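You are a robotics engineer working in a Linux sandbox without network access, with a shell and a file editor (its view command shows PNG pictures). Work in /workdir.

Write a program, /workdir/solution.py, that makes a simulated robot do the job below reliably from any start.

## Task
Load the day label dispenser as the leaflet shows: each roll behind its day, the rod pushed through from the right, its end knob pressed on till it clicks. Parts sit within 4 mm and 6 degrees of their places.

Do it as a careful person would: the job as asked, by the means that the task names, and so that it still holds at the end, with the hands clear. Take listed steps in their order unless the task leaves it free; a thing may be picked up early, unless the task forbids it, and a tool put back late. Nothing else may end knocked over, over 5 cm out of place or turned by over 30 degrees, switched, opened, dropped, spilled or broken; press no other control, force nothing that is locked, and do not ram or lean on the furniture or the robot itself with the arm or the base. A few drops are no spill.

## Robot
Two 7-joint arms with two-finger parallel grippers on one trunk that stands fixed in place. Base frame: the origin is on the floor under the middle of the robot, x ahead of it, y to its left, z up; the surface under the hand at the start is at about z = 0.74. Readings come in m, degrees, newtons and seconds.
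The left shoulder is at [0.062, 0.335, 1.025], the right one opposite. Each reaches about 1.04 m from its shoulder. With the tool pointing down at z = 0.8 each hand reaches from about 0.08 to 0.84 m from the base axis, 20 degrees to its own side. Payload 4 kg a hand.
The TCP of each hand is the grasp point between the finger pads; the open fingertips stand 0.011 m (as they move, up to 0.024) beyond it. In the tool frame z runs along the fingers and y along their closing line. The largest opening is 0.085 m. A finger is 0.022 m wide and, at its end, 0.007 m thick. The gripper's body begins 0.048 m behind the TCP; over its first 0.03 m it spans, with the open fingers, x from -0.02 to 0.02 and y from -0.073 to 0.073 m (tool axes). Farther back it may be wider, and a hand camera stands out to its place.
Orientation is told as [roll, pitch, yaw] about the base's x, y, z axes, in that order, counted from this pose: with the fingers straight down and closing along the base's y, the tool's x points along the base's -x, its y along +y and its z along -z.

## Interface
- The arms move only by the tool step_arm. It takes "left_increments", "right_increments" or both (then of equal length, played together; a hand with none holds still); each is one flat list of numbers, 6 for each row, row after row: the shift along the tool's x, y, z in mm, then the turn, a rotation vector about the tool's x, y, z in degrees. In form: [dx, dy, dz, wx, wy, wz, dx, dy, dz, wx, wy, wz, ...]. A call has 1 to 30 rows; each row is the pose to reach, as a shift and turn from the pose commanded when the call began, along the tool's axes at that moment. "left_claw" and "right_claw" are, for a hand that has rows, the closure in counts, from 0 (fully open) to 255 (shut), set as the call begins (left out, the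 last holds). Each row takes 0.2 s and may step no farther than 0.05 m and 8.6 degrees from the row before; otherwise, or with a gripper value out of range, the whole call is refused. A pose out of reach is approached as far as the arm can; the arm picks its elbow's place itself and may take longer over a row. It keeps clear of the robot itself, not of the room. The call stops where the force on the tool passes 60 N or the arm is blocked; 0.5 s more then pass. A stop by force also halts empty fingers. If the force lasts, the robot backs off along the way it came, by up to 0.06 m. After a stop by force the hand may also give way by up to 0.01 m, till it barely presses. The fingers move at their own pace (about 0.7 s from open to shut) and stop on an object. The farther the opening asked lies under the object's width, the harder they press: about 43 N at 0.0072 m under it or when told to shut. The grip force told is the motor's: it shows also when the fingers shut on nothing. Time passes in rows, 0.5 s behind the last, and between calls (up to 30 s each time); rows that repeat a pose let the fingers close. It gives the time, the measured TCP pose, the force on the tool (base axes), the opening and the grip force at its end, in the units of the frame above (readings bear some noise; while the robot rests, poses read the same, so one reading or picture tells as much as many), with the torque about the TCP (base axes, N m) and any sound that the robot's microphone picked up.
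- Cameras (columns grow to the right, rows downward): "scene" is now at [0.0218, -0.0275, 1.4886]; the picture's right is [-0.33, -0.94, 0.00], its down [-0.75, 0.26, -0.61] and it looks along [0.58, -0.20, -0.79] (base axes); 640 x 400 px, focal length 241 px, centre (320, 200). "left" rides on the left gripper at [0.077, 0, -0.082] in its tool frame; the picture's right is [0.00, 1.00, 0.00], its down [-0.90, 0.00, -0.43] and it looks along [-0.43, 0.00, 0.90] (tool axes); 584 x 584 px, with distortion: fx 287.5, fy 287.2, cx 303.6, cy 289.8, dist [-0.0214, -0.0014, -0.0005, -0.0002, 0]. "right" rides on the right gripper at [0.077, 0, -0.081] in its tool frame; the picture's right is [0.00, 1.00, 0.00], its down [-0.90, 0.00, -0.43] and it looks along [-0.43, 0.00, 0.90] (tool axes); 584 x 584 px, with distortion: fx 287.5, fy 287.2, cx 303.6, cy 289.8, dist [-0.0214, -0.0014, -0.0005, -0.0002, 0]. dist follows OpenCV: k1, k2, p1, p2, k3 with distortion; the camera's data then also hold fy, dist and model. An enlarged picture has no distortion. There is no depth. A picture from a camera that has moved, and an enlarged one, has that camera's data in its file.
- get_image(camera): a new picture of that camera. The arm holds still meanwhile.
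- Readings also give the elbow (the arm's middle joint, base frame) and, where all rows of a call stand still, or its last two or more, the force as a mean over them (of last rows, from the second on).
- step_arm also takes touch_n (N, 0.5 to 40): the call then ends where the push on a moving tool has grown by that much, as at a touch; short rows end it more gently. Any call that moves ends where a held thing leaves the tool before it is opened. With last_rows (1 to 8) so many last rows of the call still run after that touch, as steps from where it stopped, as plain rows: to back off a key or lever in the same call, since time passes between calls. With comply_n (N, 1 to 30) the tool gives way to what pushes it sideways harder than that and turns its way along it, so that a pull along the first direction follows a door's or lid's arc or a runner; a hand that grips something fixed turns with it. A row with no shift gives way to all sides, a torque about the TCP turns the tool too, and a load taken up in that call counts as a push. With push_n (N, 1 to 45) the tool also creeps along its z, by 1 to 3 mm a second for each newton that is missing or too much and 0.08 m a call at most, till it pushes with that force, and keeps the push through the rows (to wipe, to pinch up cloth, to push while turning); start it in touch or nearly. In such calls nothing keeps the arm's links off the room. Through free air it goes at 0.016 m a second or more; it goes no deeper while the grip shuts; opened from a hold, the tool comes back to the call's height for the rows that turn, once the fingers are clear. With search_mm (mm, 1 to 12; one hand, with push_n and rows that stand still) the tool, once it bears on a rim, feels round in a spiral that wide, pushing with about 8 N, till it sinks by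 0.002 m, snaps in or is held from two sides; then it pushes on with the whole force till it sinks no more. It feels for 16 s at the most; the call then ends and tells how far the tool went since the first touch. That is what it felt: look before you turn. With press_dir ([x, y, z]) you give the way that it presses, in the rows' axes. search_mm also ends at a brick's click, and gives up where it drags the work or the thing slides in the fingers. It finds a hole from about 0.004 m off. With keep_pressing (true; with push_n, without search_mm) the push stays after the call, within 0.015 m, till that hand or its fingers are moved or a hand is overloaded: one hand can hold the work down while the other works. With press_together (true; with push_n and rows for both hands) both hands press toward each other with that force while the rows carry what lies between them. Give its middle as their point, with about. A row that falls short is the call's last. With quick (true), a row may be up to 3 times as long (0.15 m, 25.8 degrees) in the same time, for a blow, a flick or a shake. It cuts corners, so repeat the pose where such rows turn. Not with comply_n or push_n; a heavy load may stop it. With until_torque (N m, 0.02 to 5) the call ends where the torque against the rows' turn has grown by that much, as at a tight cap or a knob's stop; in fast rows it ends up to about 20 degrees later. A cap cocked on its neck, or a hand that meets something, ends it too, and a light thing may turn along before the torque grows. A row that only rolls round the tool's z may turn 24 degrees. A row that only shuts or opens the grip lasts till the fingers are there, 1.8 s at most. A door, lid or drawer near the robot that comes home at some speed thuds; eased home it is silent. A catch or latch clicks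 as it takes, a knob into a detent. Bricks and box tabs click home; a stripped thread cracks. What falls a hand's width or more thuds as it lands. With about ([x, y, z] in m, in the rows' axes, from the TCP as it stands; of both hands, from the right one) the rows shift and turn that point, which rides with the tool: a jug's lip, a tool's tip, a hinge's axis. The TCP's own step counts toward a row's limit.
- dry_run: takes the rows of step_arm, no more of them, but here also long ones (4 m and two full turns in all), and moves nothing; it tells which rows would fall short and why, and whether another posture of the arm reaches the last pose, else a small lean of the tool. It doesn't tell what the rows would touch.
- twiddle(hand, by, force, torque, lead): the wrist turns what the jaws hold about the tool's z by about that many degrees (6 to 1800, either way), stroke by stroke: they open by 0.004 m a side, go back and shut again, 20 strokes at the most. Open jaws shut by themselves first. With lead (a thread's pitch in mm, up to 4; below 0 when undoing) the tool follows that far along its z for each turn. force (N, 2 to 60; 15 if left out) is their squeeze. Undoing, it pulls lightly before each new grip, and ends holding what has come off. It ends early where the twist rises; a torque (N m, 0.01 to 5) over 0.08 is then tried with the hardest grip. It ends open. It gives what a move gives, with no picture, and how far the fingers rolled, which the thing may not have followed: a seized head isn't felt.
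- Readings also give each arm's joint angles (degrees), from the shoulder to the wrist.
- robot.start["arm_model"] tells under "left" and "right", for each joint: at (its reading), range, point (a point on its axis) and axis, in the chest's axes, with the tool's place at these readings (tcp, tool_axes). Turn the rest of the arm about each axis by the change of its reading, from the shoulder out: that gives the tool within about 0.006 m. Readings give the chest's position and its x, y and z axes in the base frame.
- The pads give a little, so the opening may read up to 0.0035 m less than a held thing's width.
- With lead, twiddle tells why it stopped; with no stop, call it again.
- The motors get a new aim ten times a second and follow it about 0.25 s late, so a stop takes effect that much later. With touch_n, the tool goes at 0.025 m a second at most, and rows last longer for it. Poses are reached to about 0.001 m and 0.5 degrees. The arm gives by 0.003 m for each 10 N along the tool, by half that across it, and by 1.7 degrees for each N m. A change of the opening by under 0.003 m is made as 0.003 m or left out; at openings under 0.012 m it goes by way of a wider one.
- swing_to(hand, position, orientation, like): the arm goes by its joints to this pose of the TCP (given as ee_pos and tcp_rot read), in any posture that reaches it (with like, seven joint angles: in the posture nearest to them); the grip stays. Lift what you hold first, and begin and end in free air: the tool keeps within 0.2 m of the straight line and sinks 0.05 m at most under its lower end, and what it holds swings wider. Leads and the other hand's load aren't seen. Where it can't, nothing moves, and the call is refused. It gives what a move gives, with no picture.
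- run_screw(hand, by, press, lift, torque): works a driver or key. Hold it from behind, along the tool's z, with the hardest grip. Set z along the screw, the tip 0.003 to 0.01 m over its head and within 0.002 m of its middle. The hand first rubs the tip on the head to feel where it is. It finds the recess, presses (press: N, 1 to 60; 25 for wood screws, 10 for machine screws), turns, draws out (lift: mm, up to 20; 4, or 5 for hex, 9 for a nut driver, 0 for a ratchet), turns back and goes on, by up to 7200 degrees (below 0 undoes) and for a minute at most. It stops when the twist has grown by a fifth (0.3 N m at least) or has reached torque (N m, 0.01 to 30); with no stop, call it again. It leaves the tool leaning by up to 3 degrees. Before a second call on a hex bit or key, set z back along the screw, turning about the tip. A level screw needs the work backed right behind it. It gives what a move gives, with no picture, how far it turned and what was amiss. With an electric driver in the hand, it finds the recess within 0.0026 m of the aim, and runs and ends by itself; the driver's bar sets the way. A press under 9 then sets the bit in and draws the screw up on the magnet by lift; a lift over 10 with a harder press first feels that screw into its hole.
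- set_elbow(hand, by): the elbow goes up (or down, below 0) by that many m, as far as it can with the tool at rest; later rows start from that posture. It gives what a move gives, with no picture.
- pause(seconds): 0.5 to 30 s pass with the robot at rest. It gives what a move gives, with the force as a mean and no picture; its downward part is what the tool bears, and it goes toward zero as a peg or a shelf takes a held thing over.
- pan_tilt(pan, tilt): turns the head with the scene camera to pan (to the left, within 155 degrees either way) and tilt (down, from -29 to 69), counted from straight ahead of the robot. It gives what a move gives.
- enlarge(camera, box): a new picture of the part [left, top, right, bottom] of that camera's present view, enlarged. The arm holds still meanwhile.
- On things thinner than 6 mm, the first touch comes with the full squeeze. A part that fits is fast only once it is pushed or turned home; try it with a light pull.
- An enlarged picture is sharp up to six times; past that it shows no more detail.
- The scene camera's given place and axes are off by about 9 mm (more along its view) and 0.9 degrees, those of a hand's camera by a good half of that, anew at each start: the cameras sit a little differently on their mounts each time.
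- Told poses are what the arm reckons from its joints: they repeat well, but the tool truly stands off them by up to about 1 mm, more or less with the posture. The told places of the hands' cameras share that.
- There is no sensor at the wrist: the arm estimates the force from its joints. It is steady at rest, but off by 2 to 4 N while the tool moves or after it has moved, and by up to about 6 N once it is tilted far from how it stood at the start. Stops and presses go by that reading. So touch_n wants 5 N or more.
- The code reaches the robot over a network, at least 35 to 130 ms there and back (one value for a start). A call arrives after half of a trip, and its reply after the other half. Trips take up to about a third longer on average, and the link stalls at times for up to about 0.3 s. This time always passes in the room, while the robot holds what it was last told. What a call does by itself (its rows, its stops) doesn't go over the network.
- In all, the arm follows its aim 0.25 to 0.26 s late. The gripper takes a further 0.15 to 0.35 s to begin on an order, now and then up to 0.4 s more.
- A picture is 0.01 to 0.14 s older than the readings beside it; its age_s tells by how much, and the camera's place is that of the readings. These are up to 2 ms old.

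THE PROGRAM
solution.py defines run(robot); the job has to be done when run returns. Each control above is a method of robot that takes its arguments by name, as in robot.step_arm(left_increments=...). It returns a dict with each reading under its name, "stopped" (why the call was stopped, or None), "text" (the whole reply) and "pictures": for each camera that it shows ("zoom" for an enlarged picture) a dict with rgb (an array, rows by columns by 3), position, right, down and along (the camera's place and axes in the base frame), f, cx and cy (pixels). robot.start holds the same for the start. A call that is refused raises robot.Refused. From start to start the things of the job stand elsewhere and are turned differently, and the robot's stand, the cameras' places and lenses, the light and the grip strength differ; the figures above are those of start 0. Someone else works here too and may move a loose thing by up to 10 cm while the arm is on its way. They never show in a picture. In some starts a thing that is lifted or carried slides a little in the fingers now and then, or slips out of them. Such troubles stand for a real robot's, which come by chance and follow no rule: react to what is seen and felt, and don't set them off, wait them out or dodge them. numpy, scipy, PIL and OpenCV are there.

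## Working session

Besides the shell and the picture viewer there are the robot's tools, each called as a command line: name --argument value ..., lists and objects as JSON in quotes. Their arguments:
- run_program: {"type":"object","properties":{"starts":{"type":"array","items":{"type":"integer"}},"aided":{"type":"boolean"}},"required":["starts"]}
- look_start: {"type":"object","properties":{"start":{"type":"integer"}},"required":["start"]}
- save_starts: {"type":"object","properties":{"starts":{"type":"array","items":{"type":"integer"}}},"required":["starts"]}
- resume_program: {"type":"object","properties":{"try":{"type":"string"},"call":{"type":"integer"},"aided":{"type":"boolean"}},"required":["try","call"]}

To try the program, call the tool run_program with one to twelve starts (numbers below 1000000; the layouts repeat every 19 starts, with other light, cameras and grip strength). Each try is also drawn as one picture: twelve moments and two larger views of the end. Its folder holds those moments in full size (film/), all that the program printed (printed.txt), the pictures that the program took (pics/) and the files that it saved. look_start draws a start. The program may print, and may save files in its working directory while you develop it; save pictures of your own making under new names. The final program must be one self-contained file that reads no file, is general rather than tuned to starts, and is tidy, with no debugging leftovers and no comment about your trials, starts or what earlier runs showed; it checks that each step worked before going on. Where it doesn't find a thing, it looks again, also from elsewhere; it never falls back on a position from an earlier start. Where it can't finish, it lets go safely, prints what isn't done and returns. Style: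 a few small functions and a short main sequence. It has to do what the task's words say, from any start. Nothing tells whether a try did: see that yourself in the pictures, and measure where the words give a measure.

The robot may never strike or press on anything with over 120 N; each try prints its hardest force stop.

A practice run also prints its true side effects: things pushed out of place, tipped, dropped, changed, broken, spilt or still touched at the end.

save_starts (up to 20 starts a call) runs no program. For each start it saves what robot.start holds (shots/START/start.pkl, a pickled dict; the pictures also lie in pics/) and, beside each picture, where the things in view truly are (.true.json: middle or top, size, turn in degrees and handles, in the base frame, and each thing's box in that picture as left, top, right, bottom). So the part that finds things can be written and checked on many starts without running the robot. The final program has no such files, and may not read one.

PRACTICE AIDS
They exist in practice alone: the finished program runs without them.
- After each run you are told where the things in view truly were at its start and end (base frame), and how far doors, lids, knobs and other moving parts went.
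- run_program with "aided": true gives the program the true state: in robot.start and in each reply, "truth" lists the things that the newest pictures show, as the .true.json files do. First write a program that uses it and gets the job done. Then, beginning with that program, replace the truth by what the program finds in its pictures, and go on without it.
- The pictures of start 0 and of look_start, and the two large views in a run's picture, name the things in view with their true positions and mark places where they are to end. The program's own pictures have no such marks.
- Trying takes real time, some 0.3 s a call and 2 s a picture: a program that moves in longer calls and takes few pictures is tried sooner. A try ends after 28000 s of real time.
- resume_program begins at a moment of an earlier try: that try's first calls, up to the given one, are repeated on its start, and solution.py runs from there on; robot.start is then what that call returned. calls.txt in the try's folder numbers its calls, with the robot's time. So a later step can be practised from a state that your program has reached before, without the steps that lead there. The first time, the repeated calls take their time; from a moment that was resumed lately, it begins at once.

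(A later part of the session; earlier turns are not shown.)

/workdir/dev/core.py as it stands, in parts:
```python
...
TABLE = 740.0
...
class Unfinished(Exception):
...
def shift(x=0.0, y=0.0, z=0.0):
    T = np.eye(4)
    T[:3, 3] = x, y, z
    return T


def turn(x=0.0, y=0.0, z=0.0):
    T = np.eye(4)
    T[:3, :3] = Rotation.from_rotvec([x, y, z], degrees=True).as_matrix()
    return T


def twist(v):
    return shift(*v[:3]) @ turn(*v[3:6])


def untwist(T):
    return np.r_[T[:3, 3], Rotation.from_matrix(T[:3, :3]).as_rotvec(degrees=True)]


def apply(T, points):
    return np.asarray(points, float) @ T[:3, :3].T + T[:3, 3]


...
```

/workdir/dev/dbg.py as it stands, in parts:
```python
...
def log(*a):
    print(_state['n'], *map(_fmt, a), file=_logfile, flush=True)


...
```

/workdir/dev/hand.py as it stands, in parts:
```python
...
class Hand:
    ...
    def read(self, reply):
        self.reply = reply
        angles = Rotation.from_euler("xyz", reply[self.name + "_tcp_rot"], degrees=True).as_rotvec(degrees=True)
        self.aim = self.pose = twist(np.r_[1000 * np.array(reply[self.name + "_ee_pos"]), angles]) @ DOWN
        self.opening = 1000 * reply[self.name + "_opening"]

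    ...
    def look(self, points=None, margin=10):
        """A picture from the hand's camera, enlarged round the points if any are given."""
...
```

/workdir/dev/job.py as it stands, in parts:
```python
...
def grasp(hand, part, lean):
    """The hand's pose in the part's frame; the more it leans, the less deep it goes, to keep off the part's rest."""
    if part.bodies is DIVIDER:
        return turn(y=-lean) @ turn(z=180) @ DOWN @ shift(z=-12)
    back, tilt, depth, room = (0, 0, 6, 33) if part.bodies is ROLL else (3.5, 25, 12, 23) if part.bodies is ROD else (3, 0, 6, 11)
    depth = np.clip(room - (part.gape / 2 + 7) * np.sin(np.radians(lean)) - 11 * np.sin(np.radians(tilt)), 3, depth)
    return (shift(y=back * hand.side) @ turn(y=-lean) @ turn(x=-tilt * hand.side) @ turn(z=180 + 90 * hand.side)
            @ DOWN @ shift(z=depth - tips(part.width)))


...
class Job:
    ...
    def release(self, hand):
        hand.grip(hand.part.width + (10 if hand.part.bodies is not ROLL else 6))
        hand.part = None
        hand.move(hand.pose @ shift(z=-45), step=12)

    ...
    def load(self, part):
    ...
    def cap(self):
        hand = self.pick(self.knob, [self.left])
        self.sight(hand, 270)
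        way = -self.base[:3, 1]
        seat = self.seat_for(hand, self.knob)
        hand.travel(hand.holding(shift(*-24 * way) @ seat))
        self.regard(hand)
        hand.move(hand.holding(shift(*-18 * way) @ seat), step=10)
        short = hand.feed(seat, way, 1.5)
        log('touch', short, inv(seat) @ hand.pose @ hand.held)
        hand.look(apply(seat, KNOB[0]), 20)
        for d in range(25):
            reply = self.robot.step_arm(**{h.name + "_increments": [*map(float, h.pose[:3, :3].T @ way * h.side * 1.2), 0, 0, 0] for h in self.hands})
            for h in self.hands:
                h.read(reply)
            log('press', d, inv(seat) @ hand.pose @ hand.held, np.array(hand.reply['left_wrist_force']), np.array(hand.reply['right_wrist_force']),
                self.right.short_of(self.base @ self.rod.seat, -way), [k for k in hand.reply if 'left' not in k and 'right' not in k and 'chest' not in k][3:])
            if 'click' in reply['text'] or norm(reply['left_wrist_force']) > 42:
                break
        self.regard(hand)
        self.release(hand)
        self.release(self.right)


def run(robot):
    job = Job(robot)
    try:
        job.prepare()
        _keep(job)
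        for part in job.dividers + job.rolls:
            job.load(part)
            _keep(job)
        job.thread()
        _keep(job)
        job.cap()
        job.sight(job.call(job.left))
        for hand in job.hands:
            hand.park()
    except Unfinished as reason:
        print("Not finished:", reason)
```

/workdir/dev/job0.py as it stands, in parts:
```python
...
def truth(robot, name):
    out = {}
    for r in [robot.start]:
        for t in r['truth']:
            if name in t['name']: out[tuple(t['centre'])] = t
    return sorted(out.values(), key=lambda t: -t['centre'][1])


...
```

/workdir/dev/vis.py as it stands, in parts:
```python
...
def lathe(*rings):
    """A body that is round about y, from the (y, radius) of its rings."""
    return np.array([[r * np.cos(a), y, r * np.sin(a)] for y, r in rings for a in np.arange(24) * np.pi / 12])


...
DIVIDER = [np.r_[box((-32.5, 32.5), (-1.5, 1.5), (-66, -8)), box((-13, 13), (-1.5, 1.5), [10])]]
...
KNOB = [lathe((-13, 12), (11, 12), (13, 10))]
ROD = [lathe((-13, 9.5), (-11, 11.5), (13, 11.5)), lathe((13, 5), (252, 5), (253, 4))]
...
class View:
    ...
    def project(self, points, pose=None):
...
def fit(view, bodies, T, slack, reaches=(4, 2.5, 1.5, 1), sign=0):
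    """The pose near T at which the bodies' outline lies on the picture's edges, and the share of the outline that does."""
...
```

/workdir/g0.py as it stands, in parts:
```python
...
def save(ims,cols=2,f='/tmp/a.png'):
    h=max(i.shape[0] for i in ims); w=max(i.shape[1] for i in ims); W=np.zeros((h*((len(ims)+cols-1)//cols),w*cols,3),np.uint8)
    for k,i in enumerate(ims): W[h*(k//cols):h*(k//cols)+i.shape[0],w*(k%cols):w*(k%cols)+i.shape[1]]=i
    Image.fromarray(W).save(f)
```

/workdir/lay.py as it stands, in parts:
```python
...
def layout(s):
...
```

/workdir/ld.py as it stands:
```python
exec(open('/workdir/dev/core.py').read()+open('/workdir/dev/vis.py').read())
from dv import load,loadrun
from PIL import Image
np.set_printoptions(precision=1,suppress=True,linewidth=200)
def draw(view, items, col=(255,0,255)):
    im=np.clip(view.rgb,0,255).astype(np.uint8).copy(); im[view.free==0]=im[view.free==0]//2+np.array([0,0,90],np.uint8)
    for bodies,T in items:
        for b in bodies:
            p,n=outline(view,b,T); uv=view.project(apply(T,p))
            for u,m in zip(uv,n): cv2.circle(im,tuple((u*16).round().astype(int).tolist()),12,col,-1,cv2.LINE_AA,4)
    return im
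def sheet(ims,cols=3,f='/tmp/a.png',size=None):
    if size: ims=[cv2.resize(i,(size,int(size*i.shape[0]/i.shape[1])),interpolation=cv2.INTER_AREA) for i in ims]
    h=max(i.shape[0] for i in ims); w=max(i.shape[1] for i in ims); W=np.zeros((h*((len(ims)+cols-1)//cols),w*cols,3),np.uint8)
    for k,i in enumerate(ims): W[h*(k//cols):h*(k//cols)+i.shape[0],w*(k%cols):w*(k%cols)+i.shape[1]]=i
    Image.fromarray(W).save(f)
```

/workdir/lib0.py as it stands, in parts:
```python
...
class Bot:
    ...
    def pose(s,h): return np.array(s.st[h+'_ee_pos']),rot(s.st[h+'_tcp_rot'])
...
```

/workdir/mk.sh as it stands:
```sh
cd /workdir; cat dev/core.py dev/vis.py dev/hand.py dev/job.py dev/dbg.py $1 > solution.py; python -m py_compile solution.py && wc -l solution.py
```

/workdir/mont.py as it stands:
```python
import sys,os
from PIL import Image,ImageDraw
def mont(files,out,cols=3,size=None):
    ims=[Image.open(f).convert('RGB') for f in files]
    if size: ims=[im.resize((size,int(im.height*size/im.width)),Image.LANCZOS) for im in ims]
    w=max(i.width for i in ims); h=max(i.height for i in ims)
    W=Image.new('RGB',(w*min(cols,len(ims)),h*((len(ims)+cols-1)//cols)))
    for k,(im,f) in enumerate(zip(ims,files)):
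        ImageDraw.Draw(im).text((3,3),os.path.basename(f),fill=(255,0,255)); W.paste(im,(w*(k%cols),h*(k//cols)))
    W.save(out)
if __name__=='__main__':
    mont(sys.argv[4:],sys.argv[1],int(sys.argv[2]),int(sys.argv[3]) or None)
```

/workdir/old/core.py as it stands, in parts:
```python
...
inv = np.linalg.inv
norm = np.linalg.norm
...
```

```bash
cd /workdir && cat > t9.py <<'E'
exec(open('ld.py').read())
import pickle,glob,lay
mount=twist([-0.87,2.2,7.2,-0.14,0.33,-0.51])
v=View(load('runs/012_start0/pics/041_zoom'),mount)
T,q=fit(v,DIVIDER,twist([458.7,-342.8,812.7,0,0,5]),(3,3,1,0,0,2)); print(untwist(T),q)
for r in (5.5,6,6.5,7,7.5,8,9):
    H,q=fit(v,[lathe((0,r))],T@shift(0,1.5,-38),(2,0,2,0,0,0),sign=1); print(r,untwist(inv(T)@H)[:3],round(q,2),end=' | ')
print()
for s in range(19):
    l=lay.layout(s)
    D=shift(*l['d'][:2]*1000,TABLE)@turn(z=l['dyaw'])@shift(10.5)
    Rd=shift(*l['rod']*1000)@turn(z=l['rodyaw'])@shift(y=-120)
    R=inv(D)@Rd
    print(s,'saddles',apply(R,[[0,40,0],[0,207,0]])[:,:2].round().tolist(),'stand',apply(inv(D),np.array([l['dv'][0],l['dv'][-1]])*1000)[:,:2].round().tolist(),'rack x',np.round([apply(inv(D),p*1000)[0] for p in l['rl'].values()]).max())
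st=pickle.load(open('runs/016_start0/state324.pkl','rb'))
v=View(load('runs/016_start0/pics/352_zoom'),st['mounts'][1])
R=twist([734.1,-304.5,765.6,0,0,8]); R,q=fit(v,ROD,R,(2,2,2,0,0,1)); print(untwist(R),q)
im=cv2.resize(np.clip(v.rgb,0,255).astype(np.uint8),None,fx=4,fy=4,interpolation=cv2.INTER_CUBIC)
def L(a,b,c):
    uv=(v.project(apply(R,[a,b]))+.5)*4-.5; cv2.line(im,tuple(uv[0].round().astype(int).tolist()),tuple(uv[1].round().astype(int).tolist()),c,1,cv2.LINE_AA)
for y0 in (40,207):
  for z,c in ((0,(0,255,0)),):
    for s in (1,-1):
        P=[[s*6,y0-5,z],[s*10,y0-5,z],[s*10,y0+5,z],[s*6,y0+5,z]]
        for i in range(4): L(P[i],P[(i+1)%4],c)
Image.fromarray(np.hstack([im[700:1300,880:1480],im[1700:2300,880:1480]])).save('/tmp/a.png')
E
python t9.py
```

```text
[ 458.4 -343.8  811.2    0.     0.     4.4] 0.9056603773584906
5.5 [ -1.    1.5 -36.7] 0.4 | 6 [ -0.8   1.5 -37.5] 0.53 | 6.5 [ -0.8   1.5 -38.2] 0.47 | 7 [ -0.9   1.5 -38.6] 0.55 | 7.5 [ -0.8   1.5 -39. ] 0.57 | 8 [ -0.5   1.5 -39.4] 0.52 | 9 [  0.3   1.5 -40.3] 0.48 | 
0 saddles [[173.0, -212.0], [138.0, -49.0]] stand [[-97.0, -265.0], [-68.0, -473.0]] rack x -157.0
1 saddles [[159.0, -325.0], [68.0, -185.0]] stand [[-13.0, -251.0], [-1.0, -461.0]] rack x -117.0
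2 saddles [[129.0, -397.0], [126.0, -230.0]] stand [[-74.0, -194.0], [-92.0, -403.0]] rack x -154.0
3 saddles [[43.0, -380.0], [11.0, -216.0]] stand [[-98.0, -220.0], [-112.0, -430.0]] rack x -172.0
4 saddles [[169.0, -338.0], [125.0, -177.0]] stand [[-41.0, -193.0], [45.0, -385.0]] rack x -162.0
5 saddles [[-10.0, -427.0], [50.0, -271.0]] stand [[-104.0, -289.0], [-148.0, -494.0]] rack x -170.0
6 saddles [[194.0, -285.0], [145.0, -126.0]] stand [[-96.0, -277.0], [29.0, -446.0]] rack x -160.0
7 saddles [[249.0, -262.0], [200.0, -102.0]] stand [[51.0, -267.0], [163.0, -444.0]] rack x -144.0
8 saddles [[-43.0, -424.0], [1.0, -263.0]] stand [[-216.0, -238.0], [-136.0, -432.0]] rack x -140.0
9 saddles [[140.0, -291.0], [143.0, -124.0]] stand [[-6.0, -175.0], [-24.0, -384.0]] rack x -140.0
10 saddles [[60.0, -429.0], [65.0, -262.0]] stand [[-20.0, -223.0], [-42.0, -432.0]] rack x -138.0
11 saddles [[171.0, -362.0], [114.0, -205.0]] stand [[4.0, -262.0], [-54.0, -465.0]] rack x -152.0
12 saddles [[110.0, -228.0], [95.0, -62.0]] stand [[-126.0, -162.0], [-94.0, -369.0]] rack x -160.0
13 saddles [[13.0, -370.0], [-7.0, -205.0]] stand [[-91.0, -161.0], [-122.0, -369.0]] rack x -165.0
14 saddles [[42.0, -348.0], [45.0, -181.0]] stand [[-184.0, -126.0], [-183.0, -335.0]] rack x -181.0
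15 saddles [[145.0, -356.0], [108.0, -193.0]] stand [[-73.0, -254.0], [52.0, -421.0]] rack x -139.0
16 saddles [[-175.0, -362.0], [-67.0, -234.0]] stand [[-300.0, -47.0], [-379.0, -242.0]] rack x -63.0
17 saddles [[28.0, -418.0], [-18.0, -257.0]] stand [[-110.0, -264.0], [-104.0, -474.0]] rack x -152.0
18 saddles [[81.0, -351.0], [127.0, -191.0]] stand [[-106.0, -166.0], [-136.0, -374.0]] rack x -158.0
[ 734.1 -304.7  765.7    0.     0.     8. ] 0.9245283018867925
```

View /tmp/a.png

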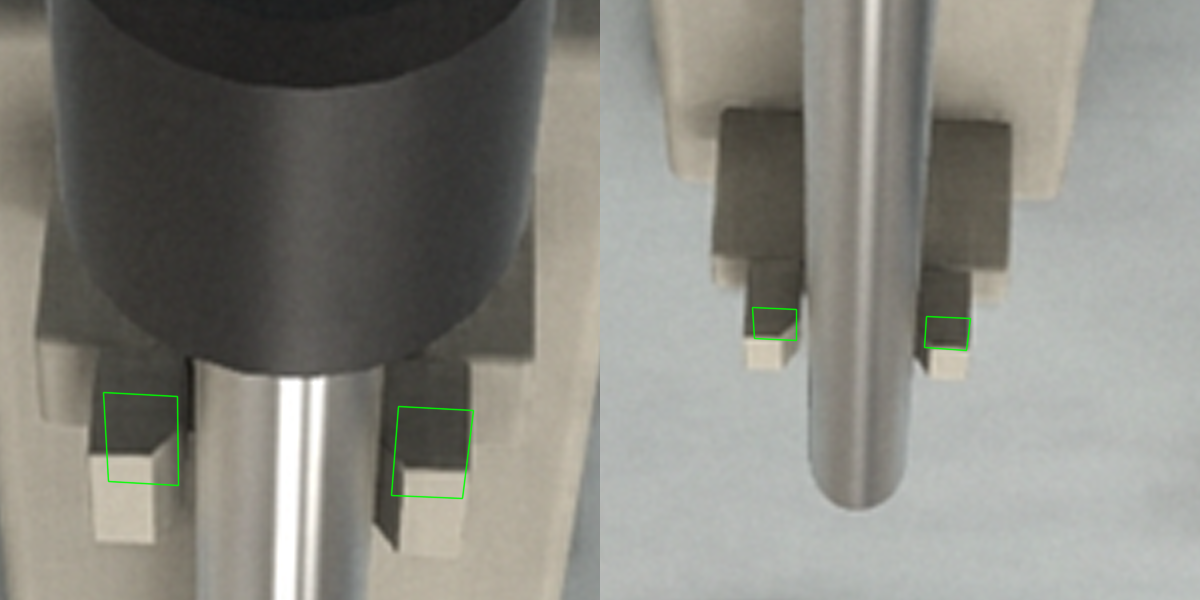

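```bash
cd /workdir && python - <<'E'
s=open('dev/job.py').read()
old=s[s.index("        hand.look(apply(seat, KNOB[0]), 20)"):s.index("def run(robot)")]
new='''        if short > 4:
            raise Unfinished('knob')
        for pressed in range(1, 30):
            reply = self.pinch(way, 1.2)
            if "snap" in str(reply.get("heard")) or np.dot(reply["left_wrist_force"], way) < -36:
                break
        log('press', pressed, reply.get("heard"), inv(seat) @ hand.pose @ hand.held, np.array(reply['left_wrist_force']), np.array(reply['right_wrist_force']))
        reply = self.pinch(way, -1.2 * pressed - 2)
        log('eased', np.array(reply['left_wrist_force']), np.array(reply['right_wrist_force']))
        self.release(hand)
        self.release(self.right)

    def pinch(self, way, distance):
        """Moves both hands toward each other."""
        count = int(abs(distance) / 4) + 1
        reply = self.robot.step_arm(**{hand.name + "_increments": [float(v) for i in range(count) for v in
                                       np.r_[hand.pose[:3, :3].T @ way * hand.side * distance * (i + 1) / count, 0, 0, 0]] for hand in self.hands})
        for hand in self.hands:
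            hand.read(reply)
        return reply


'''
s=s.replace(old,new)
s=s.replace("(3.5, 25, 12, 23)","(3.5, 25, 9, 23)")
open('dev/job.py','w').write(s)
E
sh mk.sh; cat > jumps.py <<'E'
import ast,sys,numpy as np
for run in sys.argv[1:]:
    last={}; out=[]
    for l in open(run+'/truth.txt'):
        n,r=l.split(' ',1); r=ast.literal_eval(r)
        for t in r:
            if t[0]=='roll divider': continue
            p=np.array(t[1])*1000
            if t[0] in last:
                q,y,m=last[t[0]]
                if np.linalg.norm(p-q)>3.5 and p[2]<775 and abs(q[2]-p[2])<12 or p[2]<768 and q[2]>770: out.append(f'{m}-{n} {t[0]} {q.round().tolist()}->{p.round().tolist()} yaw {y}->{t[2]} tilt {t[3]}')
            last[t[0]]=(p,t[2],n)
    print(run,*out,sep='\n   ')
E
```

```text
832 solution.py
```

run_program --starts '[1,2,4,6,7,9]' --aided true

```text
start 1: the program ran to its end; ended at 479 s after 297 calls; force stops 0; side effects: day rod is still touched; picture: runs/018_start1/film.png
truly, at the start (base frame, m): label dispenser middle [0.65, 0.094, 0.768], turned -101.0 degrees; roll divider middle [0.6, -0.152, 0.786], turned -98.0 degrees; roll divider middle [0.594, -0.194, 0.786], turned -98.0 degrees; roll divider middle [0.588, -0.235, 0.786], turned -98.0 degrees; roll divider middle [0.582, -0.277, 0.786], turned -98.0 degrees; roll divider middle [0.576, -0.319, 0.786], turned -98.0 degrees; roll divider middle [0.571, -0.36, 0.786], turned -98.0 degrees; monday label roll middle [0.513, 0.107, 0.773], turned -88.0 degrees; tuesday label roll middle [0.511, -0.061, 0.773], turned -88.0 degrees; wednesday label roll middle [0.516, 0.275, 0.773], turned -89.0 degrees; thursday label roll middle [0.512, -0.005, 0.773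], turned -89.0 degrees; friday label roll middle [0.515, 0.219, 0.773], turned -88.0 degrees; saturday label roll middle [0.513, 0.051, 0.773], turned -88.0 degrees; sunday label roll middle [0.514, 0.163, 0.773], turned -89.0 degrees; dispenser rod middle [0.724, -0.183, 0.767], turned -158.0 degrees; end knob middle [0.728, 0.311, 0.76], turned -26.0 degrees
truly, at the end (base frame, m): label dispenser middle [0.65, 0.094, 0.768], turned -101.0 degrees; roll divider middle [0.674, 0.168, 0.788], turned -101.0 degrees; roll divider middle [0.668, 0.137, 0.788], turned -101.0 degrees; roll divider middle [0.662, 0.107, 0.788], turned -101.0 degrees; roll divider middle [0.656, 0.077, 0.788], turned -102.0 degrees; roll divider middle [0.65, 0.046, 0.788], turned -101.0 degrees; roll divider middle [0.644, 0.016, 0.788], turned -101.0 degrees; monday label roll middle [0.677, 0.183, 0.775], turned 174.0 degrees; tuesday label roll middle [0.671, 0.152, 0.776], turned 169.0 degrees; wednesday label roll middle [0.666, 0.122, 0.776], turned 169.0 degrees; thursday label roll middle [0.66, 0.092, 0.776], turned 169.0 degrees; friday label roll middle [0.653, 0.061, 0.775], turned 174.0 degrees; saturday label roll middle [0.647, 0.031, 0.775], turned 174.0 degrees; sunday label roll middle [0.639, 0.0, 0.776], turned -11.0 degrees; dispenser rod middle [0.611, -0.149, 0.774], turned 3.0 degrees; end knob middle [0.728, 0.311, 0.76], turned -26.0 degrees
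Not finished: rod

start 2: the program ran to its end; ended at 287 s after 187 calls; force stops 0; side effects: day divider3 is still touched; picture: runs/018_start2/film.png
truly, at the start (base frame, m): label dispenser middle [0.608, 0.096, 0.768], turned -93.0 degrees; roll divider middle [0.534, -0.094, 0.786], turned -97.0 degrees; roll divider middle [0.528, -0.136, 0.786], turned -97.0 degrees; roll divider middle [0.523, -0.177, 0.786], turned -97.0 degrees; roll divider middle [0.517, -0.219, 0.786], turned -97.0 degrees; roll divider middle [0.512, -0.261, 0.786], turned -97.0 degrees; roll divider middle [0.506, -0.302, 0.786], turned -97.0 degrees; monday label roll middle [0.463, 0.159, 0.773], turned -87.0 degrees; tuesday label roll middle [0.459, -0.009, 0.773], turned -89.0 degrees; wednesday label roll middle [0.468, 0.327, 0.773], turned -89.0 degrees; thursday label roll middle [0.46, 0.047, 0.773], turned -89.0 degrees; friday label roll middle [0.466, 0.271, 0.773], turned -87.0 degrees; saturday label roll middle [0.462, 0.103, 0.773], turned -87.0 degrees; sunday label roll middle [0.465, 0.215, 0.773], turned -89.0 degrees; dispenser rod middle [0.729, -0.228, 0.767], turned 178.0 degrees; end knob middle [0.754, 0.254, 0.76], turned -6.0 degrees
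truly, at the end (base frame, m): label dispenser middle [0.608, 0.096, 0.768], turned -93.0 degrees; roll divider middle [0.621, 0.173, 0.788], turned -93.0 degrees; roll divider middle [0.62, 0.142, 0.788], turned -93.0 degrees; roll divider middle [0.616, 0.113, 0.791], turned -94.0 degrees; roll divider middle [0.517, -0.219, 0.786], turned -97.0 degrees; roll divider middle [0.512, -0.261, 0.786], turned -97.0 degrees; roll divider middle [0.506, -0.303, 0.786], turned -97.0 degrees; monday label roll middle [0.463, 0.159, 0.773], turned -87.0 degrees; tuesday label roll middle [0.459, -0.009, 0.773], turned -89.0 degrees; wednesday label roll middle [0.468, 0.327, 0.773], turned -89.0 degrees; thursday label roll middle [0.46, 0.047, 0.773], turned -89.0 degrees; friday label roll middle [0.466, 0.271, 0.773], turned -87.0 degrees; saturday label roll middle [0.462, 0.103, 0.773], turned -87.0 degrees; sunday label roll middle [0.465, 0.215, 0.773], turned -89.0 degrees; dispenser rod middle [0.729, -0.228, 0.767], turned 178.0 degrees; end knob middle [0.754, 0.254, 0.76], turned -6.0 degrees
Not finished: the divider doesn't go into its place

start 4: the program ran to its end; ended at 244 s after 148 calls; force stops 0; side effects: none; picture: runs/018_start4/film.png
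truly, at the start (base frame, m): label dispenser middle [0.649, -0.075, 0.768], turned -95.0 degrees; roll divider middle [0.602, -0.265, 0.786], turned -71.0 degrees; roll divider middle [0.616, -0.305, 0.786], turned -71.0 degrees; roll divider middle [0.63, -0.344, 0.786], turned -71.0 degrees; roll divider middle [0.643, -0.384, 0.786], turned -71.0 degrees; roll divider middle [0.657, -0.424, 0.786], turned -71.0 degrees; roll divider middle [0.671, -0.463, 0.786], turned -71.0 degrees; monday label roll middle [0.49, 0.023, 0.773], turned -88.0 degrees; tuesday label roll middle [0.491, -0.145, 0.773], turned -88.0 degrees; wednesday label roll middle [0.489, 0.191, 0.773], turned -89.0 degrees; thursday label roll middle [0.49, -0.089, 0.773], turned -89.0 degrees; friday label roll middle [0.489, 0.135, 0.773], turned -88.0 degrees; saturday label roll middle [0.49, -0.033, 0.773], turned -88.0 degrees; sunday label roll middle [0.49, 0.079, 0.773], turned -89.0 degrees; dispenser rod middle [0.784, -0.349, 0.767], turned -170.0 degrees; end knob middle [0.617, 0.224, 0.76], turned -27.0 degrees
truly, at the end (base frame, m): label dispenser middle [0.649, -0.075, 0.768], turned -95.0 degrees; roll divider middle [0.666, 0.002, 0.788], turned -95.0 degrees; roll divider middle [0.57, -0.194, 0.748], turned -124.0 degrees; roll divider middle [0.663, -0.029, 0.788], turned -96.0 degrees; roll divider middle [0.654, -0.122, 0.788], turned -96.0 degrees; monday label roll middle [0.49, 0.023, 0.773], turned -88.0 degrees; tuesday label roll middle [0.491, -0.145, 0.773], turned -88.0 degrees; wednesday label roll middle [0.489, 0.191, 0.773], turned -89.0 degrees; thursday label roll middle [0.49, -0.089, 0.773], turned -89.0 degrees; friday label roll middle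 [0.489, 0.135, 0.773], turned -88.0 degrees; saturday label roll middle [0.49, -0.033, 0.773], turned -88.0 degrees; sunday label roll middle [0.49, 0.079, 0.773], turned -89.0 degrees; dispenser rod middle [0.784, -0.349, 0.767], turned -170.0 degrees; end knob middle [0.617, 0.224, 0.76], turned -27.0 degrees; divider stand middle [0.633, -0.356, 0.751], turned -72.0 degrees; rod rest middle [0.783, -0.341, 0.754], turned -80.0 degrees
Not finished: the divider can't be picked up

start 6: the program ran to its end; ended at 437 s after 279 calls; force stops 0; side effects: day rod is still touched; picture: runs/018_start6/film.png
truly, at the start (base frame, m): label dispenser middle [0.544, 0.115, 0.768], turned -98.0 degrees; roll divider middle [0.421, -0.147, 0.786], turned -62.0 degrees; roll divider middle [0.441, -0.184, 0.786], turned -62.0 degrees; roll divider middle [0.461, -0.221, 0.786], turned -62.0 degrees; roll divider middle [0.481, -0.258, 0.786], turned -62.0 degrees; roll divider middle [0.501, -0.295, 0.786], turned -62.0 degrees; roll divider middle [0.521, -0.332, 0.786], turned -62.0 degrees; monday label roll middle [0.405, 0.253, 0.773], turned 0.0 degrees; tuesday label roll middle [0.389, 0.086, 0.773], turned 0.0 degrees; wednesday label roll middle [0.42, 0.421, 0.773], turned 0.0 degrees; thursday label roll middle [0.394, 0.142, 0.773], turned 0.0 degrees; friday label roll middle [0.415, 0.365, 0.773], turned 0.0 degrees; saturday label roll middle [0.4, 0.198, 0.773], turned 0.0 degrees; sunday label roll middle [0.41, 0.309, 0.773], turned 0.0 degrees; dispenser rod middle [0.694, -0.117, 0.767], turned -171.0 degrees; end knob middle [0.564, 0.305, 0.76], turned 3.0 degrees
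truly, at the end (base frame, m): label dispenser middle [0.544, 0.115, 0.768], turned -98.0 degrees; roll divider middle [0.565, 0.19, 0.788], turned -98.0 degrees; roll divider middle [0.561, 0.159, 0.788], turned -98.0 degrees; roll divider middle [0.556, 0.129, 0.788], turned -98.0 degrees; roll divider middle [0.552, 0.098, 0.788], turned -98.0 degrees; roll divider middle [0.547, 0.067, 0.788], turned -98.0 degrees; roll divider middle [0.543, 0.037, 0.788], turned -98.0 degrees; monday label roll middle [0.569, 0.205, 0.776], turned -8.0 degrees; tuesday label roll middle [0.564, 0.174, 0.776], turned -7.0 degrees; wednesday label roll middle [0.56, 0.143, 0.775], turned 178.0 degrees; thursday label roll middle [0.555, 0.113, 0.776], turned 171.0 degrees; friday label roll middle [0.551, 0.083, 0.776], turned 172.0 degrees; saturday label roll middle [0.546, 0.051, 0.776], turned 172.0 degrees; sunday label roll middle [0.54, 0.02, 0.775], turned 178.0 degrees; dispenser rod middle [0.515, -0.13, 0.781], turned 172.0 degrees; end knob middle [0.564, 0.305, 0.76], turned 3.0 degrees
Not finished: rod

start 7: the program ran to its end; ended at 290 s after 184 calls; force stops 0; side effects: day divider4 is still touched; picture: runs/018_start7/film.png
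truly, at the start (base frame, m): label dispenser middle [0.615, 0.196, 0.768], turned -111.0 degrees; roll divider middle [0.577, -0.075, 0.786], turned -79.0 degrees; roll divider middle [0.585, -0.116, 0.786], turned -79.0 degrees; roll divider middle [0.593, -0.157, 0.786], turned -79.0 degrees; roll divider middle [0.601, -0.198, 0.786], turned -79.0 degrees; roll divider middle [0.609, -0.24, 0.786], turned -79.0 degrees; roll divider middle [0.618, -0.281, 0.786], turned -79.0 degrees; monday label roll middle [0.446, 0.292, 0.773], turned -88.0 degrees; tuesday label roll middle [0.444, 0.124, 0.773], turned -88.0 degrees; wednesday label roll middle [0.448, 0.46, 0.773], turned -89.0 degrees; thursday label roll middle [0.444, 0.18, 0.773], turned -89.0 degrees; friday label roll middle [0.447, 0.404, 0.773], turned -88.0 degrees; saturday label roll middle [0.445, 0.236, 0.773], turned -88.0 degrees; sunday label roll middle [0.446, 0.348, 0.773], turned -89.0 degrees; dispenser rod middle [0.769, -0.062, 0.767], turned 176.0 degrees; end knob middle [0.638, 0.447, 0.76], turned -36.0 degrees
truly, at the end (base frame, m): label dispenser middle [0.615, 0.196, 0.768], turned -111.0 degrees; roll divider middle [0.651, 0.265, 0.788], turned -111.0 degrees; roll divider middle [0.64, 0.236, 0.788], turned -111.0 degrees; roll divider middle [0.629, 0.207, 0.788], turned -110.0 degrees; roll divider middle [0.61, 0.18, 0.796], turned -111.0 degrees; roll divider middle [0.609, -0.239, 0.786], turned -79.0 degrees; roll divider middle [0.618, -0.28, 0.786], turned -79.0 degrees; monday label roll middle [0.446, 0.292, 0.773], turned -88.0 degrees; tuesday label roll middle [0.444, 0.124, 0.773], turned -88.0 degrees; wednesday label roll middle [0.448, 0.46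, 0.773], turned -89.0 degrees; thursday label roll middle [0.444, 0.18, 0.773], turned -89.0 degrees; friday label roll middle [0.447, 0.404, 0.773], turned -88.0 degrees; saturday label roll middle [0.445, 0.236, 0.773], turned -88.0 degrees; sunday label roll middle [0.446, 0.348, 0.773], turned -89.0 degrees; dispenser rod middle [0.769, -0.062, 0.767], turned 176.0 degrees; end knob middle [0.638, 0.447, 0.76], turned -36.0 degrees
Not finished: the divider doesn't go into its place

start 9: the program ran to its end; ended at 512 s after 305 calls; force stops 0; side effects: none; picture: runs/018_start9/film.png
truly, at the start (base frame, m): label dispenser middle [0.536, 0.175, 0.768], turned -95.0 degrees; roll divider middle [0.525, 0.0, 0.786], turned -100.0 degrees; roll divider middle [0.518, -0.041, 0.786], turned -100.0 degrees; roll divider middle [0.511, -0.082, 0.786], turned -100.0 degrees; roll divider middle [0.504, -0.124, 0.786], turned -100.0 degrees; roll divider middle [0.496, -0.165, 0.786], turned -100.0 degrees; roll divider middle [0.489, -0.206, 0.786], turned -100.0 degrees; monday label roll middle [0.403, 0.267, 0.773], turned 0.0 degrees; tuesday label roll middle [0.399, 0.099, 0.773], turned 0.0 degrees; wednesday label roll middle [0.408, 0.435, 0.773], turned 0.0 degrees; thursday label roll middle [0.4, 0.155, 0.773], turned 0.0 degrees; friday label roll middle [0.407, 0.379, 0.773], turned 0.0 degrees; saturday label roll middle [0.402, 0.211, 0.773], turned 0.0 degrees; sunday label roll middle [0.405, 0.323, 0.773], turned 0.0 degrees; dispenser rod middle [0.669, -0.048, 0.767], turned 174.0 degrees; end knob middle [0.589, 0.398, 0.76], turned -2.0 degrees
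truly, at the end (base frame, m): label dispenser middle [0.537, 0.175, 0.768], turned -95.0 degrees; roll divider middle [0.553, 0.252, 0.788], turned -94.0 degrees; roll divider middle [0.549, 0.221, 0.788], turned -95.0 degrees; roll divider middle [0.547, 0.19, 0.788], turned -95.0 degrees; roll divider middle [0.545, 0.159, 0.788], turned -95.0 degrees; roll divider middle [0.542, 0.128, 0.788], turned -95.0 degrees; roll divider middle [0.539, 0.097, 0.788], turned -95.0 degrees; monday label roll middle [0.553, 0.268, 0.776], turned -5.0 degrees; tuesday label roll middle [0.553, 0.235, 0.775], turned 172.0 degrees; wednesday label roll middle [0.549, 0.206, 0.776], turned 177.0 degrees; thursday label roll middle [0.546, 0.174, 0.775], turned 172.0 degrees; friday label roll middle [0.543, 0.144, 0.776], turned -5.0 degrees; saturday label roll middle [0.541, 0.113, 0.775], turned 172.0 degrees; sunday label roll middle [0.537, 0.083, 0.776], turned -5.0 degrees; dispenser rod middle [0.546, 0.167, 0.777], turned 175.0 degrees; end knob middle [0.557, 0.3, 0.777], turned -5.0 degrees
```

```bash
cd /workdir; python jumps.py runs/018_*; for s in 1 6; do echo == $s; grep -v "sight\|KEPT\|cal\|grip\|hover\|spot\|dividers" runs/018_start$s/log.txt | cut -c1-120 | awk '/held/ && !/rod/ {next} 1' | tail -32 | grep -v "lower [A-Z]"; done; grep -h "STOP\|SOUND" runs/018_*/log.txt | cut -c1-200
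```

```text
runs/018_start1
   223-229 saturday label roll [513.0, 51.0, 773.0]->[513.0, 55.0, 774.0] yaw -110.0->0.0 tilt 90
   286-292 dispenser rod [724.0, -183.0, 767.0]->[605.0, -165.0, 773.0] yaw -158.0->6.0 tilt 93
runs/018_start2
runs/018_start4
runs/018_start6
   268-274 dispenser rod [694.0, -117.0, 767.0]->[513.0, -147.0, 773.0] yaw -171.0->148.0 tilt 93
runs/018_start7
runs/018_start9
   259-265 dispenser rod [669.0, -48.0, 767.0]->[522.0, -87.0, 772.0] yaw 174.0->144.0 tilt 93
== 1
18 mount left [-1.6 -0.67 -0.91 0.39 -0.36 -0.24 -2.3 -4.4 0.47 0.07] 0.29
31 mount right [-2.9 -2.0 1.7 0.02 0.15 0.45 1.44 -0.27 -0.94 -0.31] 0.66
47 hop [0 0] -0.97 [-0.60 -0.11 14.0 -0.12 0.10 0.15]
48 lower divider -0.47 [-0.13 0.09 -0.47 -0.12 0.10 0.15]
62 hop [0 0] -1.11 [-0.34 -0.37 13.9 -0.10 -0.10 0.17]
63 lower divider -0.41 [-0.05 -0.32 -0.41 -0.10 -0.10 0.17]
79 hop [0 0] 4.2 [0.74 1.17 19.2 0.03 -0.30 -0.16]
81 hop [0 -1.30] -1.38 [-0.97 -0.95 13.6 -0.26 0.10 -0.13]
82 lower divider -0.18 [-1.08 -0.71 -0.18 0.03 0.00 0.04]
96 hop [0 0] -1.33 [-1.06 -0.50 13.7 0.06 0.10 0.00]
97 lower divider -0.03 [-0.86 -0.36 -0.03 0.06 -0.00 0.00]
111 hop [0 0] -0.45 [0.64 0.14 14.5 -0.08 -0.10 -0.24]
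113 lower divider 2.7 [0.75 0.44 2.7 0.11 0.10 0.27]
127 hop [0 0] -0.52 [-0.63 0.08 14.5 -0.08 0.00 0.15]
128 lower divider -0.02 [0.10 0.51 -0.02 -0.18 0.00 0.05]
158 hop [0 0] -0.25 [0.29 -0.00 70.3 -0.32 0.30 -0.24]
173 hop [0 0] -0.36 [0.37 0.02 71.7 0.18 0.40 -0.00]
188 hop [0 0] 0.41 [-0.28 -0.04 73.2 -0.01 0.30 -0.09]
203 hop [0 0] 0.52 [-0.01 0.05 72.0 0.04 -0.30 -0.07]
218 hop [0 0] -0.28 [-0.40 0.12 71.1 -0.21 -0.10 -0.04]
246 hop [0 0] -0.39 [0.11 -0.24 70.7 -0.21 0.00 -0.17]
275 hop [0 0] -0.69 [0.17 -0.34 71.9 0.25 -0.10 -0.03]
292 held rod 0.75 22.3 [-0.00 0.00 0.00 2.2 0.00 -0.14]
293 bush 0.94 [1.13 0.00 0.33 0.00 0.00 0.00]
297 rod entry 11.0
== 6
52 hop [0 1.30] -0.26 [-1.26 1.8 14.7 -0.25 -0.10 -0.09]
53 lower divider -0.46 [-1.03 1.35 -0.46 -0.15 0.10 -0.19]
68 hop [0 0] 3.6 [0.25 0.09 18.6 -0.16 -0.60 -0.06]
70 hop [0 -1.30] 4.3 [0.09 -1.48 19.3 0.04 0.40 0.04]
73 hop [0 1.30] 3.9 [-0.13 0.99 18.9 0.04 -0.40 0.14]
76 hop [-1.30 0] 1.15 [-0.63 1.26 16.1 0.24 -0.10 -0.16]
77 lower divider -0.15 [-0.90 1.04 -0.15 0.34 -0.10 0.14]
92 hop [0 0] -1.03 [-0.85 0.61 14.0 0.17 0.20 -0.04]
94 lower divider 0.07 [-0.21 0.68 0.07 0.07 -0.00 0.16]
108 hop [0 0] -0.40 [0.21 0.51 14.6 -0.04 0.10 0.04]
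109 lower divider 0.10 [0.05 0.41 0.10 0.06 0.00 0.04]
123 hop [0 0] -0.06 [-0.36 0.71 14.9 0.10 -0.00 0.24]
124 lower divider 0.14 [-0.48 0.58 0.14 0.09 -0.30 0.04]
139 hop [0 0] -0.61 [0.44 0.63 14.4 -0.06 -0.20 0.15]
140 lower divider 0.49 [-0.24 0.74 0.49 0.04 -0.40 0.15]
167 hop [0 0] 0.34 [0.11 -0.29 71.0 -0.15 -0.20 0.11]
182 hop [0 0] -0.34 [-0.64 0.32 70.8 -0.21 0.20 -0.02]
197 hop [0 0] -0.25 [0.03 0.37 71.6 0.15 0.20 0.03]
212 hop [0 0] 0.14 [-0.13 -0.00 70.8 -0.16 -0.40 0.23]
227 hop [0 0] -1.02 [0.31 -0.48 69.3 -0.27 0.30 0.05]
242 hop [0 0] 0.14 [-0.07 -0.15 71.8 -0.02 0.10 -0.01]
257 hop [0 0] 0.03 [-0.76 0.13 69.8 0.03 0.10 0.08]
274 held rod 0.72 22.9 [0.00 -0.00 0.00 -0.19 -0.00 -0.30]
275 bush 0.17 [-1.25 0.00 2.7 0.00 0.00 0.00]
279 rod entry 10.7
227 STOP step_arm stopped in row 3 (left hand): the held thing left the tool; the commanded pose is now the measured one
255 STOP step_arm stopped in row 3 (left hand): the held thing left the tool; the commanded pose is now the measured one
59 STOP step_arm stopped in row 7 (right hand): the held thing left the tool; the commanded pose is now the measured one
59 SOUND heard: thud
296 SOUND heard: snap
```

```bash
cd /workdir && for s in 2 7; do echo == $s; grep -v "sight\|KEPT\|cal\|dividers" runs/018_start$s/log.txt | cut -c1-120 | head -$((s==2?24:30)) | tail -$((s==2?22:12)); done;  echo == 4; grep -v "sight\|KEPT\|cal" runs/018_start4/log.txt | cut -c1-140 | head -24
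```

```text
== 2
37 hover divider left 1.00 [533.3 -94.5 813.4 0.00 0.00 -7.2] [-0.02 -0.52 0.41 0.00 0.00 0.10]
40 grip 2.7 [0.36 -0.57 1.00 -0.20 -0.20 -0.20]
45 held divider 1.00 2.7 [0.30 0.20 0.00 -0.05 0.00 -0.00]
47 hop [0 0] -0.58 [-0.02 -0.21 14.4 0.05 0.20 -0.02]
48 lower divider 0.22 [-0.20 -0.22 0.22 0.05 0.10 -0.02]
52 hover divider left 1.00 [527.8 -136.1 813.3 0.00 0.00 -7.3] [-0.30 -0.11 -0.10 0.00 0.00 0.46]
55 grip 2.7 [-0.21 -0.14 0.35 0.00 0.10 -0.07]
60 held divider 0.98 2.7 [0.30 -0.05 0.00 0.09 -0.00 -0.00]
62 hop [0 0] -0.45 [0.40 -0.22 14.5 -0.11 0.10 -0.09]
63 lower divider -0.05 [0.42 -0.22 -0.05 -0.11 -0.00 -0.09]
67 hover divider left 1.00 [522.6 -177.9 813.9 0.00 0.00 -7.2] [-0.32 0.26 0.16 0.00 0.00 0.37]
70 grip 2.7 [0.27 -0.16 0.63 -0.00 0.20 0.09]
75 held divider 0.97 2.7 [2.1 -0.60 -0.00 -0.68 0.00 -0.00]
78 hop [0 0] 6.0 [0.95 0.14 21.0 -0.18 -0.10 0.16]
81 hop [0 -1.30] 6.4 [0.26 -1.45 21.4 -0.38 -0.70 0.16]
84 hop [0 1.30] 6.4 [0.42 1.18 21.4 0.22 -0.20 -0.14]
87 hop [-1.30 0] 7.0 [-0.68 -0.44 22.0 -0.08 0.20 -0.24]
90 hop [1.30 0] 6.1 [1.07 -0.18 21.1 -0.28 -0.10 0.06]
93 hop [-1.30 -1.30] 6.7 [-0.68 -1.16 21.7 -0.18 -0.10 0.06]
96 hop [-1.30 1.30] 6.0 [0.58 1.09 21.0 0.22 -0.00 -0.14]
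99 hop [1.30 -1.30] 5.9 [0.84 -1.42 20.9 0.12 -0.10 -0.24]
102 hop [1.30 1.30] 5.7 [1.6 1.43 20.7 0.12 -0.00 0.06]
== 7
86 grip 2.8 [-0.78 -0.31 -0.35 -0.20 0.20 0.01]
91 held divider 0.94 2.8 [5.5 0.94 0.00 -0.49 -0.00 -0.00]
94 hop [0 0] 8.4 [1.9 0.57 23.4 -0.02 0.10 0.19]
96 hop [0 -1.30] 8.9 [-1.47 -1.6 23.9 -0.11 0.60 0.06]
98 hop [0 1.30] 8.5 [0.91 1.5 23.5 0.17 -0.00 0.05]
100 hop [-1.30 0] 8.8 [-1.6 -0.35 23.8 -0.11 0.10 0.05]
102 hop [1.30 0] 7.8 [1.6 0.33 22.8 -0.11 0.10 0.05]
105 hop [-1.30 -1.30] 8.6 [-1.40 -2.0 23.6 0.17 -0.00 -0.05]
107 hop [-1.30 1.30] 8.5 [-1.47 1.46 23.5 0.08 0.20 0.02]
110 hop [1.30 -1.30] 7.4 [2.1 -1.13 22.4 -0.21 -0.20 0.02]
113 hop [1.30 1.30] 8.0 [0.58 0.69 23.0 0.08 -0.10 -0.08]
116 hop [0 -2.6] 7.8 [0.24 -1.9 22.8 0.08 -0.00 0.02]
== 4
18 mount left [-0.90 0.69 6.5 0.44 -0.25 0.24 -2.0 -0.14 0.33 -0.05] 0.50
31 mount right [5.4 -0.47 0.74 0.32 -0.05 0.24 -0.34 -0.34 -0.40 -0.63] 0.35
34 dividers [[[668.4 -468.6 814.3 0.00 0.00 14.3] 0.36] [[668.6 -463.0 813.9 0.00 0.00 18.4] 0.96] [[654.7 -422.9 813.4 0.00 0.00 18.1] 0.86
36 hover divider right 0.86 [601.6 -263.9 813.6 0.00 0.00 18.4] [-1.04 -0.53 -0.38 0.00 0.00 0.07]
39 grip 2.7 [0.14 0.12 -0.87 0.10 -0.00 -0.31]
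44 held divider 0.76 2.7 [-0.10 0.97 0.00 -0.22 -0.00 -0.00]
47 hop [0 0] 3.7 [1.19 0.75 18.7 -0.12 -0.60 -0.02]
49 hop [0 -1.30] 1.45 [-1.5 -0.41 16.4 0.38 0.10 -0.12]
50 lower divider -0.86 [-1.04 0.18 -0.86 0.08 0.20 0.18]
54 hover divider right 0.86 [615.2 -302.0 813.4 0.00 0.00 17.9] [0.32 1.5 0.04 0.00 0.00 -0.48]
57 grip 2.7 [0.23 0.26 0.08 0.00 0.00 -0.17]
59 STOP step_arm stopped in row 7 (right hand): the held thing left the tool; the commanded pose is now the measured one
59 SOUND heard: thud
62 held divider 0.12 0.00 [8.4 0.76 0.00 -0.00 0.00 -0.00]
65 dividers [[[656.1 -468.1 813.9 0.00 0.00 17.8] 0.38] [[666.9 -460.3 814.6 0.00 0.00 17.8] 0.94] [[653.3 -420.5 813.0 0.00 0.00 17.6] 0.00
67 hover divider right 0.86 [628.3 -340.7 813.3 0.00 0.00 17.7] [0.54 0.08 0.25 0.00 0.00 0.04]
70 grip 2.7 [-0.28 0.57 -0.27 0.10 0.20 0.08]
75 held divider 0.76 2.7 [-0.30 0.25 0.00 -0.27 0.00 -0.00]
77 hop [0 0] -0.47 [0.19 0.49 14.5 0.13 0.10 -0.03]
78 lower divider 0.03 [-0.42 0.53 0.03 0.13 0.10 0.07]
82 hover divider right 0.86 [641.0 -378.9 813.7 0.00 0.00 17.2] [0.43 2.3 -0.81 0.00 0.00 -0.46]
85 grip 2.7 [0.17 0.10 -0.86 -0.30 -0.10 0.03]
90 held divider 0.78 2.7 [-0.40 0.16 0.00 -0.60 0.00 0.00]
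92 hop [0 0] -0.08 [0.29 0.16 14.9 -0.00 -0.00 0.03]
```

```bash
cd /workdir && cat > tr.py <<'E'
import ast,sys
run,lo,hi,name=sys.argv[1],int(sys.argv[2]),int(sys.argv[3]),sys.argv[4]
prev=None
for l in open(f'runs/{run}/truth.txt'):
    n,r=l.split(' ',1); r=ast.literal_eval(r)
    cur=[(tuple(round(1000*x) for x in t[1]),t[2],t[3]) for t in r if name in t[0]]
    if lo<=int(n)<=hi: print(n,[c for c in cur if prev is None or c not in prev],end='; ')
    prev=cur
print()
E
cat > pic.py <<'E'
import sys,glob,re
def pic(run,n):
    "file of the picture taken by call n"
    calls=[l.split() for l in open(f'runs/{run}/calls.txt') if l[0].isdigit()]
    shots=[int(c[0]) for c in calls if c[-1] in('enlarge','get_image')]
    files=[f for f in sorted(glob.glob(f'runs/{run}/pics/*.png'),key=lambda f:int(f.split('/')[-1].split('_')[0])) if '/000_' not in f]
    shots=shots[-len(files):]
    return files[max(i for i,s in enumerate(shots) if s<=n)]
if __name__=='__main__': print(*[pic(sys.argv[1],int(n)) for n in sys.argv[2:]])
E
python tr.py 018_start2 70 80 'roll divider'; python tr.py 018_start7 86 92 'roll divider'; python tr.py 018_start4 57 66 'roll divider';  python tr.py 018_start1 220 262 'saturday'; python tr.py 018_start1 290 297 'ser rod'; python tr.py 018_start6 272 279 'ser rod'
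python mont.py /tmp/a.png 4 315 $(python pic.py 018_start2 75) $(python pic.py 018_start7 91) $(python pic.py 018_start4 64 65) $(python pic.py 018_start1 292 295) $(python pic.py 018_start6 274 277); grep -v "sight\|KEPT" runs/018_start1/log.txt | awk '$1>218 && $1<262' | cut -c1-130 | grep -v spot
```

```text
73 [((522, 103, 858), -93.0, 1), ((506, -303, 786), -97.0, 0)]; 75 [((618, 112, 796), -93.0, 1)]; 
89 [((521, 231, 859), -110.0, 19)]; 91 [((617, 179, 795), -111.0, 1)]; 
60 [((571, -198, 748), -124.0, 80), ((629, -342, 786), -72.0, 0), ((642, -381, 786), -72.0, 0), ((656, -421, 786), -72.0, 0), ((669, -461, 786), -72.0, 0)]; 62 []; 64 []; 65 []; 
223 []; 229 [((513, 55, 774), 0.0, 90)]; 231 []; 233 []; 234 []; 236 []; 242 [((601, 58, 872), 32.0, 90)]; 244 [((647, 31, 860), 0.0, 90)]; 251 [((647, 31, 775), 174.0, 90)]; 257 []; 259 []; 261 []; 262 []; 
292 [((605, -165, 773), 6.0, 93)]; 293 []; 295 [((609, -155, 775), 2.0, 92)]; 
274 [((513, -147, 773), 148.0, 93)]; 275 []; 277 [((513, -137, 782), 173.0, 90)]; 
219 lower Friday 0.42 [0.17 -0.59 3.8 -0.21 -0.20 -0.04]
223 hover Saturday left 0.91 [512.1 50.9 774.8 0.00 0.00 -0.53] [-0.85 0.13 -0.34 0.00 0.00 0.07]
226 grip 50.8 [-0.69 0.18 0.44 -0.20 0.00 -0.03]
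227 STOP step_arm stopped in row 3 (left hand): the held thing left the tool; the commanded pose is now the measured one
231 held Saturday 0.52 44.3 [-0.86 5.9 0.69 0.94 -0.00 -0.01]
236 hover Saturday left 0.88 [512.8 55.1 774.6 0.00 0.00 0.28] [0.04 0.83 1.00 0.00 0.00 -0.58]
239 grip 50.8 [-0.02 -0.03 -0.18 0.00 -0.20 0.08]
244 held Saturday 1.00 50.8 [-0.08 -0.10 0.19 0.19 -0.00 -0.07]
246 hop [0 0] -0.39 [0.11 -0.24 70.7 -0.21 0.00 -0.17]
247 lower Saturday -0.29 [-0.79 0.20 2.8 -0.21 0.00 -0.17]
251 hover Sunday left 0.98 [513.5 162.8 774.7 0.00 0.00 -0.58] [-0.24 0.53 0.45 0.00 0.00 -0.07]
254 grip 50.8 [-0.02 0.28 0.21 0.00 0.00 0.12]
255 STOP step_arm stopped in row 3 (left hand): the held thing left the tool; the commanded pose is now the measured one
259 held Sunday 0.44 43.7 [0.10 4.5 -5.7 -2.0 0.00 -0.91]
```

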